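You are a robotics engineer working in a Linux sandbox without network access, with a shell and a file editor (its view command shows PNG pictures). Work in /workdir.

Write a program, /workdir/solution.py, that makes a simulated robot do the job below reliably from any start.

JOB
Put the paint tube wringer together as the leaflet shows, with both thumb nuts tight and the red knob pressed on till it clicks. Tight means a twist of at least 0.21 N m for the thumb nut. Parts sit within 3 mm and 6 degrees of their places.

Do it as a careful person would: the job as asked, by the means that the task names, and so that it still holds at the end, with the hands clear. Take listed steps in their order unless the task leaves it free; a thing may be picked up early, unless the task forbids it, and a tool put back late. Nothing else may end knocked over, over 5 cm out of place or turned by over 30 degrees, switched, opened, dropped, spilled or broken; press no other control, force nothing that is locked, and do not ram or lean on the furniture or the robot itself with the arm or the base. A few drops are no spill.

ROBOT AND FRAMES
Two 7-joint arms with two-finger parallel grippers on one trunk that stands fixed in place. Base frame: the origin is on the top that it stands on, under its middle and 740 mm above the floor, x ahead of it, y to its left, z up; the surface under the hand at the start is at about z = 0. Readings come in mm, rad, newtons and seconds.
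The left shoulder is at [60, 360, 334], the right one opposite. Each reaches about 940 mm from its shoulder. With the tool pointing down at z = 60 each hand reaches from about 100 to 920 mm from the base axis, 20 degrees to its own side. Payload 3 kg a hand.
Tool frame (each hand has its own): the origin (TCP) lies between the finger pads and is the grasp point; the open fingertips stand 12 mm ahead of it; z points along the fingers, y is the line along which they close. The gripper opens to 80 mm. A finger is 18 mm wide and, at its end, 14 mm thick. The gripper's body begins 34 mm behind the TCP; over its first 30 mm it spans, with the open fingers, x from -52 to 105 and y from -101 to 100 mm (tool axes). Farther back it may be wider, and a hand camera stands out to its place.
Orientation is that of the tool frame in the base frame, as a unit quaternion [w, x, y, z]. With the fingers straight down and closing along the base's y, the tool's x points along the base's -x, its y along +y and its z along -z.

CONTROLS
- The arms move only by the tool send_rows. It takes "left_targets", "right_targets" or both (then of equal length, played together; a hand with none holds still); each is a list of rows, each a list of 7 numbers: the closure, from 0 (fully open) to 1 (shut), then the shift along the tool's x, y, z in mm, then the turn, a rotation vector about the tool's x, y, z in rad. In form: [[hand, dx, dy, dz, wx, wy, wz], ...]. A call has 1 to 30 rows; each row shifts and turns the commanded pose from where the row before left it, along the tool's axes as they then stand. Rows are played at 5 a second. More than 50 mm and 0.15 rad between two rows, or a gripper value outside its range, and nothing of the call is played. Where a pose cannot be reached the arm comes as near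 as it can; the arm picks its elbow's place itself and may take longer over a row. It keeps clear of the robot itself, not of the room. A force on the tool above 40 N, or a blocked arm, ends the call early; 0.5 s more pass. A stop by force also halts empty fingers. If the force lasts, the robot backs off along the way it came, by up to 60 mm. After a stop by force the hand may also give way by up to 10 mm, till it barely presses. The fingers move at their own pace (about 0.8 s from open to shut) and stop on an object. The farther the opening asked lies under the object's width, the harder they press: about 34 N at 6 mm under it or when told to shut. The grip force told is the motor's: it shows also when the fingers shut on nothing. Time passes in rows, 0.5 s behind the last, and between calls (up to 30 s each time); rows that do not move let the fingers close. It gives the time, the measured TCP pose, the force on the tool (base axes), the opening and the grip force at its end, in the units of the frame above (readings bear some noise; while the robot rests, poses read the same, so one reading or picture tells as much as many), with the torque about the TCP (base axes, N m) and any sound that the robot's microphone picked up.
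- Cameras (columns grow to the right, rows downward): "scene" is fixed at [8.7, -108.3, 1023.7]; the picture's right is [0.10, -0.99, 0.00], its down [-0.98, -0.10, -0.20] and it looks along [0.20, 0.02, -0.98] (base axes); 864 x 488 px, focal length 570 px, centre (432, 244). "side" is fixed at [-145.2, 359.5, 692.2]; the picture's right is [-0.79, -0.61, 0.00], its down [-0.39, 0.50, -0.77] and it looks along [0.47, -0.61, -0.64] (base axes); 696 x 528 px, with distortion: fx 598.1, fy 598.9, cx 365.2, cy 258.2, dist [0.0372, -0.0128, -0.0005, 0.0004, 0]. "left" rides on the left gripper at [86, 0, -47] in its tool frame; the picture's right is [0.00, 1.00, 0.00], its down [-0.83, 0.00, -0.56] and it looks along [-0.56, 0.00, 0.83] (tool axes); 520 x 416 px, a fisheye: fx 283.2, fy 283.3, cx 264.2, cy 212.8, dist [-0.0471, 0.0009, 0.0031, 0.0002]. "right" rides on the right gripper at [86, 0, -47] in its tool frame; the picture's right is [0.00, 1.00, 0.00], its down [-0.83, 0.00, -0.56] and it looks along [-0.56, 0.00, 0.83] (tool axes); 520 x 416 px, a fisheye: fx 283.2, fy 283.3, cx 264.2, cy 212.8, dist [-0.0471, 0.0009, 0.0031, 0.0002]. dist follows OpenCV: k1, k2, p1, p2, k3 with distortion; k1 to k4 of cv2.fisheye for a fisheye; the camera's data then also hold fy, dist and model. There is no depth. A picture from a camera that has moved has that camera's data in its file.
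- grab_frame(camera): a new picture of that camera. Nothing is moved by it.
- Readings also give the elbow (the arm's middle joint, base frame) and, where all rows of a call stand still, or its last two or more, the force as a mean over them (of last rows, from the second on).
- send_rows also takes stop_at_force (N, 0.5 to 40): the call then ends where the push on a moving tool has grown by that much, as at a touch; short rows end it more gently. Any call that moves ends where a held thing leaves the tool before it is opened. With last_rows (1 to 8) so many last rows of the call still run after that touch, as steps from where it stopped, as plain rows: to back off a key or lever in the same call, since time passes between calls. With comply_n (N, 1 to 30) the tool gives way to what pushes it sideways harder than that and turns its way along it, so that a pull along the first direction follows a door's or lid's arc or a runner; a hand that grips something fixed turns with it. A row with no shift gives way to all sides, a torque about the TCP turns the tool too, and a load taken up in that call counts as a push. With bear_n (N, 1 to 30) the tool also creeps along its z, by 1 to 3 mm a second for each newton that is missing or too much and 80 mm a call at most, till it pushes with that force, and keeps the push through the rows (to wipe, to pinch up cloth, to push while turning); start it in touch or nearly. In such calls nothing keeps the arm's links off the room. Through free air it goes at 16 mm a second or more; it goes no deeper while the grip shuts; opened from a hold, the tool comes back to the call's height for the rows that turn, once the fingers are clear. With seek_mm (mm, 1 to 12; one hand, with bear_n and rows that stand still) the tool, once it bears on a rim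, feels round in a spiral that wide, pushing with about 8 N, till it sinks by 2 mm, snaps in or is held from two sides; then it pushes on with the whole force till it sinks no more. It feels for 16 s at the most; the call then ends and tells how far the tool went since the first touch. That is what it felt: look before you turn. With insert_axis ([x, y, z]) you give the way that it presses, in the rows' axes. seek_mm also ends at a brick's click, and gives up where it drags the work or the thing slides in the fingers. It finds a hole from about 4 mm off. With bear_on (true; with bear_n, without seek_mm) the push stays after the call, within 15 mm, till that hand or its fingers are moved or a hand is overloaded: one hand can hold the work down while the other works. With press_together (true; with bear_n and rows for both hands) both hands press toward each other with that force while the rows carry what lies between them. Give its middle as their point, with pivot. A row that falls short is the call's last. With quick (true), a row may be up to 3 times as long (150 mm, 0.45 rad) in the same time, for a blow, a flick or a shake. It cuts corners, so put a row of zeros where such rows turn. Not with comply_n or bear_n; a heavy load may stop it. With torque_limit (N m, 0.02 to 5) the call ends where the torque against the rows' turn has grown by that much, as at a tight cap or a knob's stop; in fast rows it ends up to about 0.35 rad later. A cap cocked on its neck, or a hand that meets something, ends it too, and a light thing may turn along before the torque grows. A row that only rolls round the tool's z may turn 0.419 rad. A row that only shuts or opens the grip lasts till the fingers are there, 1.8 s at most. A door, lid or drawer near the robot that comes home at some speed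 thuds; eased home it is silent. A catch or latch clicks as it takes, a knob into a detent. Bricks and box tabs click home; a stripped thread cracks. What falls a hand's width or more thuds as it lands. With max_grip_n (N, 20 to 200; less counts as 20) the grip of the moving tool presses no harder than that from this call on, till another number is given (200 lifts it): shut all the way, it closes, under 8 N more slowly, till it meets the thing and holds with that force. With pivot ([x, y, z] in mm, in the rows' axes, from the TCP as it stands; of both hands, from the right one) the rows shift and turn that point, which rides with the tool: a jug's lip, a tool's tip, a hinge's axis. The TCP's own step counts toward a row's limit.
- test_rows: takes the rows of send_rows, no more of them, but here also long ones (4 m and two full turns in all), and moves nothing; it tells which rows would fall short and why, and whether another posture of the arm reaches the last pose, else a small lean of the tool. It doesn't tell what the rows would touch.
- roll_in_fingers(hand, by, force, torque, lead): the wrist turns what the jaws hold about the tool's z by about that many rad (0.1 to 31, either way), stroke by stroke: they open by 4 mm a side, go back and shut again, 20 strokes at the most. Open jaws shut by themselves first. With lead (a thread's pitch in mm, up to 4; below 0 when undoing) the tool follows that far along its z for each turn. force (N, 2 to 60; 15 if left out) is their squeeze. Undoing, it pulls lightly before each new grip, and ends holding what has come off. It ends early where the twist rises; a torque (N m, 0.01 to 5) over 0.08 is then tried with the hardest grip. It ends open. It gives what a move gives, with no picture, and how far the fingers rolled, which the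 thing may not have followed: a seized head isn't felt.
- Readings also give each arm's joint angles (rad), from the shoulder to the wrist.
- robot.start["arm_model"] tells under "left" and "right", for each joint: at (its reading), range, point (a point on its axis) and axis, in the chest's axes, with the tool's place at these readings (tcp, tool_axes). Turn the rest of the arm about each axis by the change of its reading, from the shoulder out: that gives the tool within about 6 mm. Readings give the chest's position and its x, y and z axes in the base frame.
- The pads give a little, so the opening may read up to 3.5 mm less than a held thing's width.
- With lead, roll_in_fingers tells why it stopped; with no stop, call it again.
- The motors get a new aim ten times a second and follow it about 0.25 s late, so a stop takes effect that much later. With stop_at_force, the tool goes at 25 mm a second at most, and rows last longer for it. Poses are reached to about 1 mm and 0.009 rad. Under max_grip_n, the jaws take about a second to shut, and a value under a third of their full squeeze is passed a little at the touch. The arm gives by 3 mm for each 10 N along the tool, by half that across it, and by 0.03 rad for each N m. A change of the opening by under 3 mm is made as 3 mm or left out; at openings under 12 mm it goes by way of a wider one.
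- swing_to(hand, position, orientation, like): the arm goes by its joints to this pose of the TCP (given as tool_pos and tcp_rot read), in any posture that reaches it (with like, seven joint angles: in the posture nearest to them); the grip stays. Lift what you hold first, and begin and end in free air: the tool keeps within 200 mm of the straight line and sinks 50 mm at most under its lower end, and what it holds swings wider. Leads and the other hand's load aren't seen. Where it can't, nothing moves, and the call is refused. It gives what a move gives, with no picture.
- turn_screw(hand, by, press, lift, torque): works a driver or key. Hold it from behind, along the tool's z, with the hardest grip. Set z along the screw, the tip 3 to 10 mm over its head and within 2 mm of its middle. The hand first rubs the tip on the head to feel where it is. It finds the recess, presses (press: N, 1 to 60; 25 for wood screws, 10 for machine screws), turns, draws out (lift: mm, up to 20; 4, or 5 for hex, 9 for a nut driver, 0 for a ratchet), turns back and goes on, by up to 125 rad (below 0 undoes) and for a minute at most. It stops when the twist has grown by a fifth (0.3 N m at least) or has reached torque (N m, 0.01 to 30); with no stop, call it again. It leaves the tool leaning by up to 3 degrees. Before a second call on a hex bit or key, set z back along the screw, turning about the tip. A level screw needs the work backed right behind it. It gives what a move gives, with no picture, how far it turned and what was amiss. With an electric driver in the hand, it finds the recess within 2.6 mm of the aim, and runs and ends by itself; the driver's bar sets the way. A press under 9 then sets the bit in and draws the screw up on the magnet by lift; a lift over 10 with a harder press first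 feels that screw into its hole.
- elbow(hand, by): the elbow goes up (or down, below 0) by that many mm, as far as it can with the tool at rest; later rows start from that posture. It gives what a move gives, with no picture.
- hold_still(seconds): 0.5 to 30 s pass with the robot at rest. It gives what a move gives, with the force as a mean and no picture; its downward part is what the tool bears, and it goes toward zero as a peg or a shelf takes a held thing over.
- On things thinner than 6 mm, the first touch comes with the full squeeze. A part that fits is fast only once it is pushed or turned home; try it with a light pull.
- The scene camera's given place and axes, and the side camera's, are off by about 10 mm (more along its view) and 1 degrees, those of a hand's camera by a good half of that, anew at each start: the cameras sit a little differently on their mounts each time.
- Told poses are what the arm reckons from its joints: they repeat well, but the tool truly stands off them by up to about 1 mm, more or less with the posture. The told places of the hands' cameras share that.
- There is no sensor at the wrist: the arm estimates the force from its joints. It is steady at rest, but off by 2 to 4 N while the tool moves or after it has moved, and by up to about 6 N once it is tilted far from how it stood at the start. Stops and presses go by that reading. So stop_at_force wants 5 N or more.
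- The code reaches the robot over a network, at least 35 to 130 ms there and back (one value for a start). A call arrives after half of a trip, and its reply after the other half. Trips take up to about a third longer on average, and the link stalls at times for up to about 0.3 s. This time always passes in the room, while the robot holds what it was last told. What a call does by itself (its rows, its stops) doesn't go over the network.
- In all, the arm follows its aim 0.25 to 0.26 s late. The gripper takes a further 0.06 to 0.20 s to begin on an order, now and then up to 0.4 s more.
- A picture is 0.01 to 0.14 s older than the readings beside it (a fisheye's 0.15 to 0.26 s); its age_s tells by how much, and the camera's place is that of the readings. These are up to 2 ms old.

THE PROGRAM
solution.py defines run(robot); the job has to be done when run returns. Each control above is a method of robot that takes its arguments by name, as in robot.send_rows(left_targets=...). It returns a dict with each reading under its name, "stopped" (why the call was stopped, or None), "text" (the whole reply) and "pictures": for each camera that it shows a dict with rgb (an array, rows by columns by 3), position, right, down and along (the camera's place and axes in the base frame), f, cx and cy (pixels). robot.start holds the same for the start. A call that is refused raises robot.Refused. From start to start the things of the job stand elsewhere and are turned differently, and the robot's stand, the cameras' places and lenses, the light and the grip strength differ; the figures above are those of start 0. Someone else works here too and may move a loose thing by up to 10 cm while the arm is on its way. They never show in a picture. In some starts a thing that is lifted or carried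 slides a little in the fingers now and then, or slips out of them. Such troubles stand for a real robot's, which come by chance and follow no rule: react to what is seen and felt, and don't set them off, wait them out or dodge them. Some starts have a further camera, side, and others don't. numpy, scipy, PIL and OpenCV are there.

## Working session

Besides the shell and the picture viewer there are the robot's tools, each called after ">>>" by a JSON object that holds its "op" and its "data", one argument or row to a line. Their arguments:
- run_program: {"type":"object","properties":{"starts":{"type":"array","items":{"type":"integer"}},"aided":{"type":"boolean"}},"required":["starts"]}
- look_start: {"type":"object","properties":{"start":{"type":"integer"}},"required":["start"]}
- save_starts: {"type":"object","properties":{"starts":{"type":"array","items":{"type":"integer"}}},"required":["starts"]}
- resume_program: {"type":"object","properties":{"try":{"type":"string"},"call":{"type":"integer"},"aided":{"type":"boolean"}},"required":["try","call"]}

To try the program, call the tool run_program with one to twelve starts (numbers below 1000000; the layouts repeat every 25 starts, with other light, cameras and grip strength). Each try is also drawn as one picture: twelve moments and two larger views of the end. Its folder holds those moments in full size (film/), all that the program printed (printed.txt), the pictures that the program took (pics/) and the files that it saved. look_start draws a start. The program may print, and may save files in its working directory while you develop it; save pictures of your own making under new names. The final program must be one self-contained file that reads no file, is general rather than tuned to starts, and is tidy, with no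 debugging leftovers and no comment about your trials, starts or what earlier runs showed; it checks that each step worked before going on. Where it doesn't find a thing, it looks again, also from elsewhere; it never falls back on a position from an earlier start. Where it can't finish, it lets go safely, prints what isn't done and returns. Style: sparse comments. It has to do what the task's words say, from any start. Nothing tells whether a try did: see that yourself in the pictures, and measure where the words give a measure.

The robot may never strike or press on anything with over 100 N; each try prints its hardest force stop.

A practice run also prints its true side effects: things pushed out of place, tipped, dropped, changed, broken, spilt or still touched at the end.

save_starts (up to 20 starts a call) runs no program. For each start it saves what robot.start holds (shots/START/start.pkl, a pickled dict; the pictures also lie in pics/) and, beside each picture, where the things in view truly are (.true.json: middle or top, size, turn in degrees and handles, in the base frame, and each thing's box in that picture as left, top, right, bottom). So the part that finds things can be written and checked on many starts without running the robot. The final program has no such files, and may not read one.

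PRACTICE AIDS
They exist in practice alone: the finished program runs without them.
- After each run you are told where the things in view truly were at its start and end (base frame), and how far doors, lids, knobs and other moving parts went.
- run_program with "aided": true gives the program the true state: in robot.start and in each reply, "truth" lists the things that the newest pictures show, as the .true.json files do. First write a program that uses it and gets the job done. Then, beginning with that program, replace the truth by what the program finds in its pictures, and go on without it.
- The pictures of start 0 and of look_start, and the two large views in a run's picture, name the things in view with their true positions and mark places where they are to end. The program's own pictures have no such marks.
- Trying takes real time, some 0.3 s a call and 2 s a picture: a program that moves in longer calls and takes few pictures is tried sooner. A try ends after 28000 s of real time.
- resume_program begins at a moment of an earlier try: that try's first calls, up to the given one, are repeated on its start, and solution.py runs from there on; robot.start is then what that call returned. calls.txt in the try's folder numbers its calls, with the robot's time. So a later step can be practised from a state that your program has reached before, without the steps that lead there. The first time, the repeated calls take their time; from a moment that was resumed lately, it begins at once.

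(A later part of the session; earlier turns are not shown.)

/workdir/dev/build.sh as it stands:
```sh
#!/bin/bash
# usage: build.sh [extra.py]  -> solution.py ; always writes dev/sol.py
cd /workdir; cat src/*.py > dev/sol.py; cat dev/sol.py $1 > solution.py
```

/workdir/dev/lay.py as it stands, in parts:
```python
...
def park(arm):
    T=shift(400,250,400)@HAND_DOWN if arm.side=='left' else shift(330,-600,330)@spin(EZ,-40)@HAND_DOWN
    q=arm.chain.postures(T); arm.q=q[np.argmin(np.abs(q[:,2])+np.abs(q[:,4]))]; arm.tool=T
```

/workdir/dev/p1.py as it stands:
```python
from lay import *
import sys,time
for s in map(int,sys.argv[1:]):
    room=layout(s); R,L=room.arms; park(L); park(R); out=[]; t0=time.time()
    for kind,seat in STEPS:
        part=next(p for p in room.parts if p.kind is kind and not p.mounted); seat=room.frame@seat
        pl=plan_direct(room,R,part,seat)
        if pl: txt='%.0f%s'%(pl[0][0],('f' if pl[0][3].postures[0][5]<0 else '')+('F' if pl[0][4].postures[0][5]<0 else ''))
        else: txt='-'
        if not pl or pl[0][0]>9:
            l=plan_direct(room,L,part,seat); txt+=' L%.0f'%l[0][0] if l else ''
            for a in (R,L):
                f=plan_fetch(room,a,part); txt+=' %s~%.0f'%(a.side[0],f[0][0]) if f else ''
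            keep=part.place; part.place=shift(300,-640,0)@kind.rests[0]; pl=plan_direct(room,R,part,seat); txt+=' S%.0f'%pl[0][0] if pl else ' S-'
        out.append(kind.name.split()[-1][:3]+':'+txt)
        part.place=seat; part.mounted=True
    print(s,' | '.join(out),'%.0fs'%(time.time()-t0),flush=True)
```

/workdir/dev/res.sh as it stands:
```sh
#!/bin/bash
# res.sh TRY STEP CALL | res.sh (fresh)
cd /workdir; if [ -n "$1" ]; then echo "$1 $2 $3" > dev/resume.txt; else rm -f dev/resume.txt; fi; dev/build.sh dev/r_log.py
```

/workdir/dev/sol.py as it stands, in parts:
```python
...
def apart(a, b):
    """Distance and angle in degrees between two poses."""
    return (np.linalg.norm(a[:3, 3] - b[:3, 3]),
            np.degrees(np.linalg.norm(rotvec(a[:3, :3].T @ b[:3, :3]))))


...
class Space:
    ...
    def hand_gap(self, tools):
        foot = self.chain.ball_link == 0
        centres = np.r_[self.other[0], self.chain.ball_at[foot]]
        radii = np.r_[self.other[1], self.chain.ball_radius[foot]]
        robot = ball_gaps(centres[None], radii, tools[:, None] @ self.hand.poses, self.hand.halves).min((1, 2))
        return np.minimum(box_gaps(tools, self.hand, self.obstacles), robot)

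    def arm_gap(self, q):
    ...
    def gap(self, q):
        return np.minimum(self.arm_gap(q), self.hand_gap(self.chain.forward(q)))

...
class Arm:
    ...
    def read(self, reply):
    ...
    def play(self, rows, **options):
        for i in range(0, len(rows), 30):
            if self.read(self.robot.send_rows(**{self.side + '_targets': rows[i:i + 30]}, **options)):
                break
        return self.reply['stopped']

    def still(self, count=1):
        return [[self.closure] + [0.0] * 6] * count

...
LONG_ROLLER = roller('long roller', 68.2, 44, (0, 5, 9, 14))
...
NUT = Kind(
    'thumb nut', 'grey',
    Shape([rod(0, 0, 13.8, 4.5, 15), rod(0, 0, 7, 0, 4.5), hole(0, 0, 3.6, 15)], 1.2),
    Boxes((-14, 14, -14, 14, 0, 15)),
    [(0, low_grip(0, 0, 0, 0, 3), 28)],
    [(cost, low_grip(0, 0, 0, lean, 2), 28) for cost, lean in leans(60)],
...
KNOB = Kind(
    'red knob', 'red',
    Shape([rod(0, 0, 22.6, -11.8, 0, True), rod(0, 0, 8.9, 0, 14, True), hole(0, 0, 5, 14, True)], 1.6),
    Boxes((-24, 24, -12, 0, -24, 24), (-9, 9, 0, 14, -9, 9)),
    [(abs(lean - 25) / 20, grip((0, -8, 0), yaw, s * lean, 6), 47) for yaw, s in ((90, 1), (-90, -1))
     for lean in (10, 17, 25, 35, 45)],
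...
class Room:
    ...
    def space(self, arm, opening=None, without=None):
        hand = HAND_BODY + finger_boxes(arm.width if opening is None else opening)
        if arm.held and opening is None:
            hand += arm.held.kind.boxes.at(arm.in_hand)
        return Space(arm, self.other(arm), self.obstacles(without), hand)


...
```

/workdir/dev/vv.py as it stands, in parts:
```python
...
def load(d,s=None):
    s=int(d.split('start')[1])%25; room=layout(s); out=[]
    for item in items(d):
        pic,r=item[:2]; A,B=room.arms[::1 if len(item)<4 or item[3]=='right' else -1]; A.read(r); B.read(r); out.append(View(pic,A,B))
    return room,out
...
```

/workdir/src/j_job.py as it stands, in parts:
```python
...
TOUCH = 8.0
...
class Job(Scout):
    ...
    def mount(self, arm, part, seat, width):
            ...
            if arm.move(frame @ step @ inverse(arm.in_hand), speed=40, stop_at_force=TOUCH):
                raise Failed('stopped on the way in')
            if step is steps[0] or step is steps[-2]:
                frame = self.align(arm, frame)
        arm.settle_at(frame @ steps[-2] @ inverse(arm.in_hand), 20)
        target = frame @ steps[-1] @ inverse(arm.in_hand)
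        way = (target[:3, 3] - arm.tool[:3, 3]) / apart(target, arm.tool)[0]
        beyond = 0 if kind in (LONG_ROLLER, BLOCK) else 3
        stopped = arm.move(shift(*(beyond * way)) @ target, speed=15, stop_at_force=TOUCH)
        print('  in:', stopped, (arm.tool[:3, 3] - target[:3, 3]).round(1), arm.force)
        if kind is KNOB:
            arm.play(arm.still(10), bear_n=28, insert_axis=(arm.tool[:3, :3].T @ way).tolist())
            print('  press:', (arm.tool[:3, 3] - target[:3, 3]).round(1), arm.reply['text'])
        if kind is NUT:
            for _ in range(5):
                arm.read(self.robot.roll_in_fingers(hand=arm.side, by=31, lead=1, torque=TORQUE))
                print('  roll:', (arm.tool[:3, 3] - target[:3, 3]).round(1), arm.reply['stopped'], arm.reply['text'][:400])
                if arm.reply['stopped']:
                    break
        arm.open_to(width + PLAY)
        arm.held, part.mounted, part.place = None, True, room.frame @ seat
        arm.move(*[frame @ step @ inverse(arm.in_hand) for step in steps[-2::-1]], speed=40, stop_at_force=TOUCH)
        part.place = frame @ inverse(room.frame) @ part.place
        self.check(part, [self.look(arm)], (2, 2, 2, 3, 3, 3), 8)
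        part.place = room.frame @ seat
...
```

View /workdir/runs/016_start2/film.png

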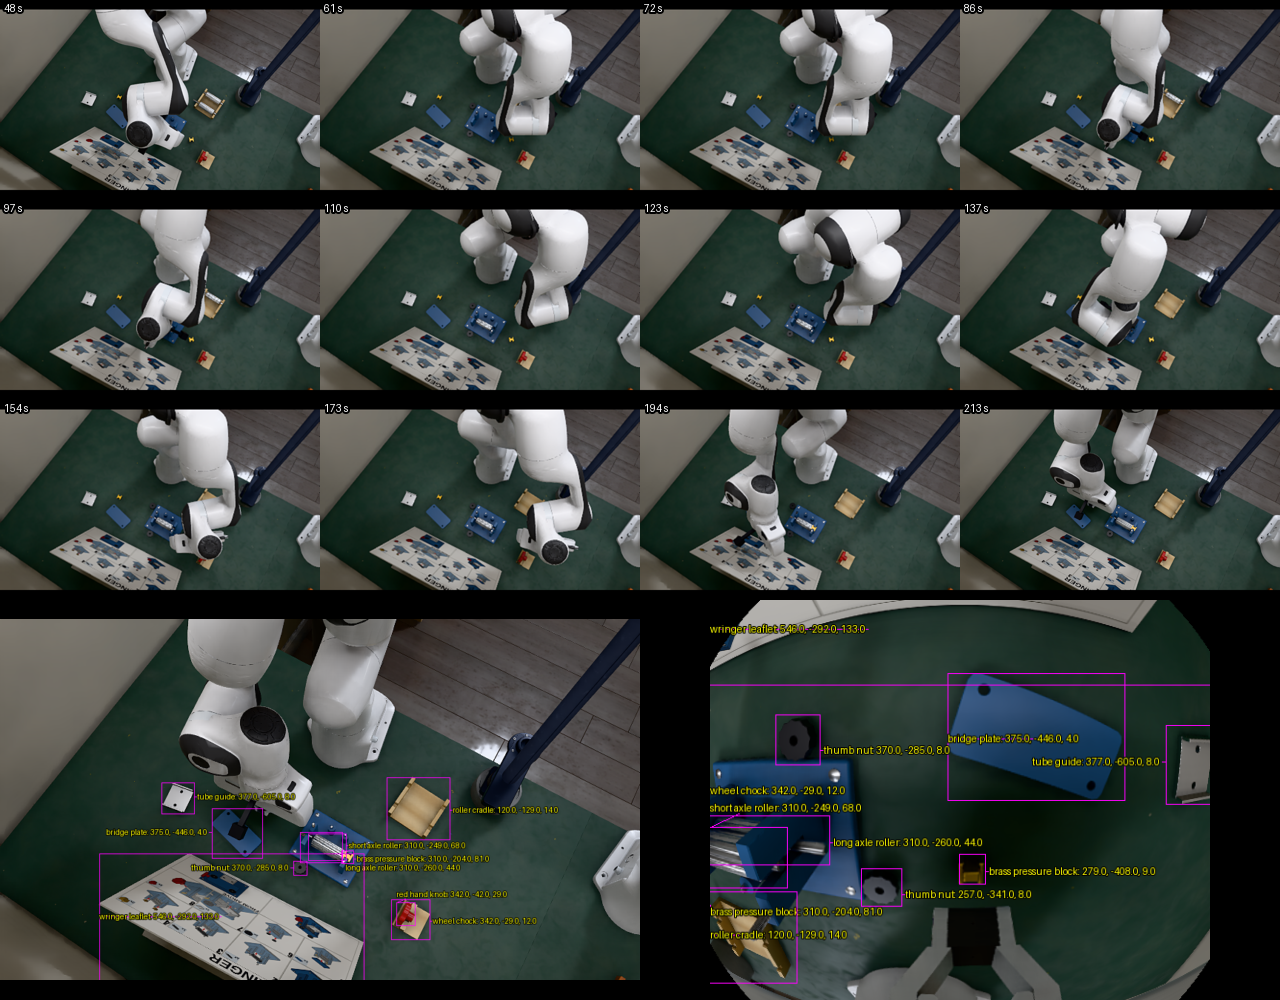

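```bash
cd /workdir; python - <<'E'
p='src/j_job.py'; s=open(p).read()
s=s.replace("speed=15, stop_at_force=TOUCH)\n        print('  in:', stopped,","speed=15, stop_at_force=14)\n        print('  in:', bool(stopped),")
s=s.replace("        if kind is KNOB:\n","""        if stopped and apart(arm.tool, target)[0] > 2.5 and kind not in (LONG_ROLLER, KNOB, NUT):
            arm.play(arm.still(10), bear_n=12, seek_mm=3, insert_axis=(arm.tool[:3, :3].T @ way).tolist())
            print('  seek:', (arm.tool[:3, 3] - target[:3, 3]).round(1), arm.reply['text'].split('chest axes')[-1][60:])
        if kind is KNOB:
""")
s=s.replace("arm.reply['text'])","arm.reply['text'].split('chest axes')[-1][60:])").replace("arm.reply['text'][:400]","arm.reply['text'].split('chest axes')[-1][60:]")
open(p,'w').write(s)
E
sed -i "s/r.get('text', '')\[:900\].replace('\\\\n', ' | ')/' | '.join(l for l in r.get('text', '').split('\\\\n') if not l.startswith(('chest', 'left_' if k.get('hand', 'left' if 'left_targets' in k else '') != 'left' else 'right_')))/" dev/r_log.py; grep -n "log.txt" dev/r_log.py; dev/res.sh 016_start2 3 151
```

```text
25:                with open('log.txt', 'a') as f: print('REFUSED', name, k, e, file=f)
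28:            with open('log.txt', 'a') as f: print(self.n, name, str(k)[-250:], '\n   ', ' | '.join(l for l in r.get('text', '').split('\n') if not l.startswith(('chest', 'left_' if k.get('hand', 'left' if 'left_targets' in k else '') != 'left' else 'right_'))), file=f)
```

>>> {"op": "resume_program", "data": {
  "try": "016_start2",
  "call": 151,
  "aided": true
}}

```text
start 2: the program crashed; ended at 282 s after 82 calls; force stops 0; side effects: none; picture: runs/017_start2/film.png
truly, at the start (base frame, mm): long axle roller middle [147.0, -140.0, 24.0], turned -4.0 degrees; short axle roller middle [92.0, -127.0, 24.0], turned -4.0 degrees; brass pressure block middle [300.0, -120.0, 9.0], turned -53.0 degrees; brass pressure block middle [300.0, -489.0, 9.0], turned -82.0 degrees; bridge plate middle [375.0, -446.0, 4.0], turned -103.0 degrees; tube guide middle [377.0, -605.0, 8.0], turned -170.0 degrees; thumb nut middle [370.0, -285.0, 8.0], turned -160.0 degrees; thumb nut middle [257.0, -341.0, 8.0], turned -86.0 degrees; red hand knob middle [342.0, -42.0, 29.0], turned 91.0 degrees; wringer leaflet middle [546.0, -292.0, 133.0], turned -85.0 degrees; wheel chock middle [342.0, -29.0, 12.0], turned -89.0 degrees
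truly, at the end (base frame, mm): long axle roller middle [310.0, -260.0, 44.0], turned 0.0 degrees; short axle roller middle [310.0, -251.0, 68.0], turned -180.0 degrees; brass pressure block middle [310.0, -205.0, 81.0], turned -90.0 degrees; brass pressure block middle [310.0, -295.0, 81.0], turned -90.0 degrees; bridge plate middle [310.0, -249.0, 95.0], turned -90.0 degrees; tube guide middle [377.0, -605.0, 8.0], turned -170.0 degrees; thumb nut middle [370.0, -285.0, 8.0], turned -160.0 degrees; thumb nut middle [257.0, -341.0, 8.0], turned -86.0 degrees; red hand knob middle [342.0, -42.0, 29.0], turned 91.0 degrees; wringer leaflet middle [546.0, -292.0, 133.0], turned -85.0 degrees; wheel chock middle [342.0, -29.0, 12.0], turned -89.0 degrees; roller cradle middle [120.0, -129.0, 14.0], turned -94.0 degrees; pink mold half middle [306.0, 508.0, 13.0], turned -87.0 degrees; mold board middle [310.0, 680.0, 45.0], turned -90.0 degrees; blue mold half middle [216.0, 508.0, 10.0], turned -87.0 degrees; pressure plate middle [399.0, 455.0, 5.0], turned -92.0 degrees
[step 3 call 152] brass block right 3.0 at 189.7
#0   brass block: score 0.81 [ 0.44 -0.3   0.07  0.    0.   -0.04]
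#1   brass block: score 0.81 [ 0.19 -0.28  0.63  0.    0.01  0.02]
#2   brass block: score 0.81 [-0.21 -0.01  0.    0.    0.01 -0.  ]
  width 16.4 31.7 [-2.2  0.4 -0.6]
#3   in hand: share 0.62 [-0.82 -0.38  0.4 ] [ 0.6 -0.7  0.3] width 16.4
R #4   in hand: share 0.54 [-0.53  0.86 -0.09] [-1.9  0.8 -1.8] width 16.4
  frame: share 0.66 [-0.44  0.24  0.21  0.   -0.    0.  ]
#5   in hand: share 0.71 [ 0.03 -1.12  0.05] [ 2.2 -1.1  1.3] width 16.4
  frame: share 0.59 [-0.53  0.29  0.18 -0.   -0.    0.  ]
  in: False [-0.4  0.1  0.4] [-1.9 -4.8  0.8]
#6   brass block: score 0.81 [-0.36 -0.65 -0.97 -0.    0.01  0.03]
[step 4 call 191] bridge plate right 3.6 at 233.5
#7   bridge plate: score 0.95 [0.22 0.   0.44 0.   0.   0.  ]
#8   bridge plate: score 0.89 [-0.08  0.27  0.47 -0.    0.   -0.  ]
  width 51.4 32.0 [-0.8 -0.2 -2.4]
#9   in hand: share 0.85 [-0.25 -0.15  0.33] [0.9 0.4 0.2] width 51.4
R R #10   in hand: share 0.58 [ 0.01 -0.34  4.12] [ 4.7 -2.5  1.9] width 51.2
  frame: share 0.81 [-0.9  -0.17  0.32  0.    0.   -0.  ]
#11   in hand: share 0.86 [-0.59  0.48  1.47] [-5.7  0.9 -2. ] width 51.2
  frame: share 0.77 [-0.53 -0.18  0.42  0.    0.   -0.  ]
  in: True [-0.4  0.5 -0.3] [-0.6 -0.9 -0.7]
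#12   bridge plate: score 0.77 [-0.55  0.43  0.55  0.   -0.   -0.  ]
[step 5 call 230] Traceback (most recent call last):
  File "<frozen runpy>", line 203, in _run_module_as_main
  File "<frozen runpy>", line 88, in _run_code
  File "solution.py", line 1365, in run
    for kind, seat in STEPS[int(i):]: job.step(kind, seat)
                                      ~~~~~~~~^^^^^^^^^^^^
  File "solution.py", line 1353, in _saved
    return _step(self, kind, seat)
  File "solution.py", line 1294, in step
    raise Failed('no plan')
<run_path>.Failed: no plan
```

```bash
cd /workdir; dev/res.sh; cd dev; (python p1.py 0 3 5 8 > ../out/p1a.txt &) ; python p1.py 14 20 22 10; sleep 5; cat ../out/p1a.txt
```

```text
14 rol:5 | rol:2F | blo:2 | blo:6f | pla:3F | nut:4f | nut:6F | gui:- S4 | kno:3fF 6s
20 rol:6f | rol:3fF | blo:3fF | blo:5 | pla:3fF | nut:8f | nut:7fF | gui:8F | kno:3F 6s
22 rol:4 | rol:- r~3 l~2 S2 | blo:- r~1 l~1 S2 | blo:6fF | pla:2f | nut:6f | nut:6F | gui:- r~4 l~4 S2 | kno:- r~1 l~1 S9 6s
10 rol:6f | rol:3fF | blo:4 | blo:4 | pla:3fF | nut:- r~5 l~5 S- | nut:- r~3 l~10 S- | gui:3F | kno:3 5s
0 rol:8 | rol:- r~4 l~5 S1 | blo:- r~1 l~1 S2 | blo:- r~2 S2 | pla:2f | nut:- S2 | nut:5 | gui:3fF | kno:- r~1 l~1 S9 6s
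3 rol:6 | rol:3fF | blo:- r~2 l~3 S3 | blo:6 | pla:3fF | nut:6F | nut:6F | gui:- r~1 l~1 S- | kno:3F 6s
5 rol:6fF | rol:3fF | blo:- r~5 l~5 S- | blo:3F | pla:4fF | nut:- r~2 S4 | nut:6F | gui:5fF | kno:3 7s
8 rol:5 | rol:2F | blo:- r~3 S3 | blo:- r~5 l~5 S3 | pla:3fF | nut:- r~2 l~1 S4 | nut:6F | gui:- r~2 l~3 S4 | kno:- r~1 l~1 S0 7s
```

>>> {"op": "run_program", "data": {
  "starts": [20],
  "aided": true
}}

```text
start 20: the program crashed; ended at 5 s after 3 calls; force stops 0; side effects: none; picture: runs/018_start20/film.png
truly, at the start (base frame, mm): long axle roller middle [133.0, -167.0, 24.0], turned -27.0 degrees; short axle roller middle [87.0, -133.0, 24.0], turned -27.0 degrees; brass pressure block middle [239.0, -562.0, 9.0], turned -129.0 degrees; brass pressure block middle [282.0, -523.0, 9.0], turned 65.0 degrees; bridge plate middle [316.0, -434.0, 4.0], turned -82.0 degrees; tube guide middle [420.0, -252.0, 8.0], turned -94.0 degrees; thumb nut middle [160.0, -561.0, 8.0], turned -29.0 degrees; thumb nut middle [117.0, -624.0, 8.0], turned -155.0 degrees; red hand knob middle [263.0, -11.0, 29.0], turned 76.0 degrees; wringer leaflet middle [594.0, -209.0, 133.0], turned -99.0 degrees; wheel chock middle [266.0, 2.0, 12.0], turned -104.0 degrees
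truly, at the end (base frame, mm): long axle roller middle [133.0, -167.0, 24.0], turned -27.0 degrees; short axle roller middle [87.0, -133.0, 24.0], turned -27.0 degrees; brass pressure block middle [239.0, -562.0, 9.0], turned -129.0 degrees; brass pressure block middle [282.0, -523.0, 9.0], turned 65.0 degrees; bridge plate middle [316.0, -434.0, 4.0], turned -82.0 degrees; tube guide middle [420.0, -252.0, 8.0], turned -94.0 degrees; thumb nut middle [160.0, -561.0, 8.0], turned -29.0 degrees; thumb nut middle [117.0, -624.0, 8.0], turned -155.0 degrees; red hand knob middle [263.0, -11.0, 29.0], turned 76.0 degrees; pressure plate middle [399.0, 455.0, 5.0], turned -92.0 degrees
no view from there: the right arm found no way
no view from there: the right arm found no way
no view from there: the right arm found no way
no view from there: the right arm found no way
no view from there: the right arm found no way
no view from there: the right arm found no way
Traceback (most recent call last):
  File "solution.py", line 1359, in run
    if not _os.path.exists('/workdir/dev/resume.txt'): return _run(spy)
                                                              ~~~~^^^^^
  File "solution.py", line 1307, in run
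    job.survey()
    ~~~~~~~~~~^^
  File "solution.py", line 1100, in survey
    self.find_table(views)
    ~~~~~~~~~~~~~~~^^^^^^^
  File "solution.py", line 1110, in find_table
    bare = cv2.morphologyEx((chart.blend('table') > 0.7).astype(np.uint8), cv2.MORPH_OPEN, np.ones((15, 15)))
cv2.error: OpenCV(4.12.0) :-1: error: (-5:Bad argument) in function 'morphologyEx'
> Overload resolution failed:
>  - src is not a numpy array, neither a scalar
>  - Expected Ptr<cv::UMat> for argument 'src'
```

```bash
cd /workdir/dev; python - <<'E'
from lay import *
for s in range(25):
    d=pickle.load(open(f'/workdir/shots/{s}/start.pkl','rb')); rb=types.SimpleNamespace(start=d)
    R,L=Arm(rb,'right'),Arm(rb,'left'); room=Room([R,L]); lt=L.tool[:3,3].round(); g=room.space(L).gap(L.q[None]); park(L); sp=room.space(R)
    print(s,R.tool[:3,3].round(),lt,sp.arm_gap(R.q[None]).round(),sp.hand_gap(R.tool[None]).round(),g.round(),end=' ;\n' if s%2 else ' ; ')
E
```

```text
0 [ 373. -478.  336.] [615. -12. 319.] [60.] [60.] [32.] ; 1 [ 359. -384.  370.] [556. -66. 336.] [60.] [60.] [44.] ;
2 [ 340. -466.  336.] [592. -37. 355.] [60.] [60.] [39.] ; 3 [ 432. -542.  296.] [ 573. -104.  361.] [60.] [34.] [44.] ;
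4 [  69. -780.  344.] [481. -62. 390.] [-66.] [-60.] [59.] ; 5 [ 440. -525.  335.] [484. -25. 312.] [60.] [31.] [30.] ;
6 [ 371. -512.  388.] [555. -76. 292.] [60.] [60.] [9.] ; 7 [ 450. -499.  314.] [571. -21. 330.] [60.] [31.] [37.] ;
8 [ 401. -493.  354.] [ 540. -109.  297.] [60.] [56.] [15.] ; 9 [ 326. -437.  357.] [479. -75. 379.] [60.] [60.] [48.] ;
10 [ 425. -552.  324.] [605.  -3. 337.] [60.] [51.] [32.] ; 11 [  69. -780.  385.] [609. -15. 300.] [-66.] [-60.] [18.] ;
12 [ 385. -455.  378.] [531. -66. 375.] [60.] [60.] [44.] ; 13 [ 455. -515.  356.] [543.  -4. 327.] [60.] [32.] [35.] ;
14 [ 399. -570.  290.] [583. -22. 332.] [60.] [38.] [40.] ; 15 [ 367. -563.  305.] [636. -62. 304.] [60.] [43.] [21.] ;
16 [ 458. -492.  313.] [573. -46. 293.] [60.] [44.] [11.] ; 17 [ 304. -445.  382.] [548.  -6. 319.] [60.] [60.] [31.] ;
18 [ 436. -472.  329.] [512. -67. 368.] [60.] [50.] [36.] ; 19 [ 389. -448.  313.] [516.  -9. 316.] [60.] [36.] [34.] ;
20 [  69. -780.  343.] [526. -92. 362.] [-66.] [-60.] [44.] ; 21 [ 573. -360.  328.] [562. -17. 329.] [60.] [36.] [36.] ;
22 [ 399. -473.  355.] [554. -77. 323.] [60.] [59.] [30.] ; 23 [  69. -780.  396.] [530. -12. 332.] [-66.] [-60.] [39.] ;
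24 [  69. -780.  395.] [521.  -6. 368.] [-66.] [-60.] [36.] ; 
```

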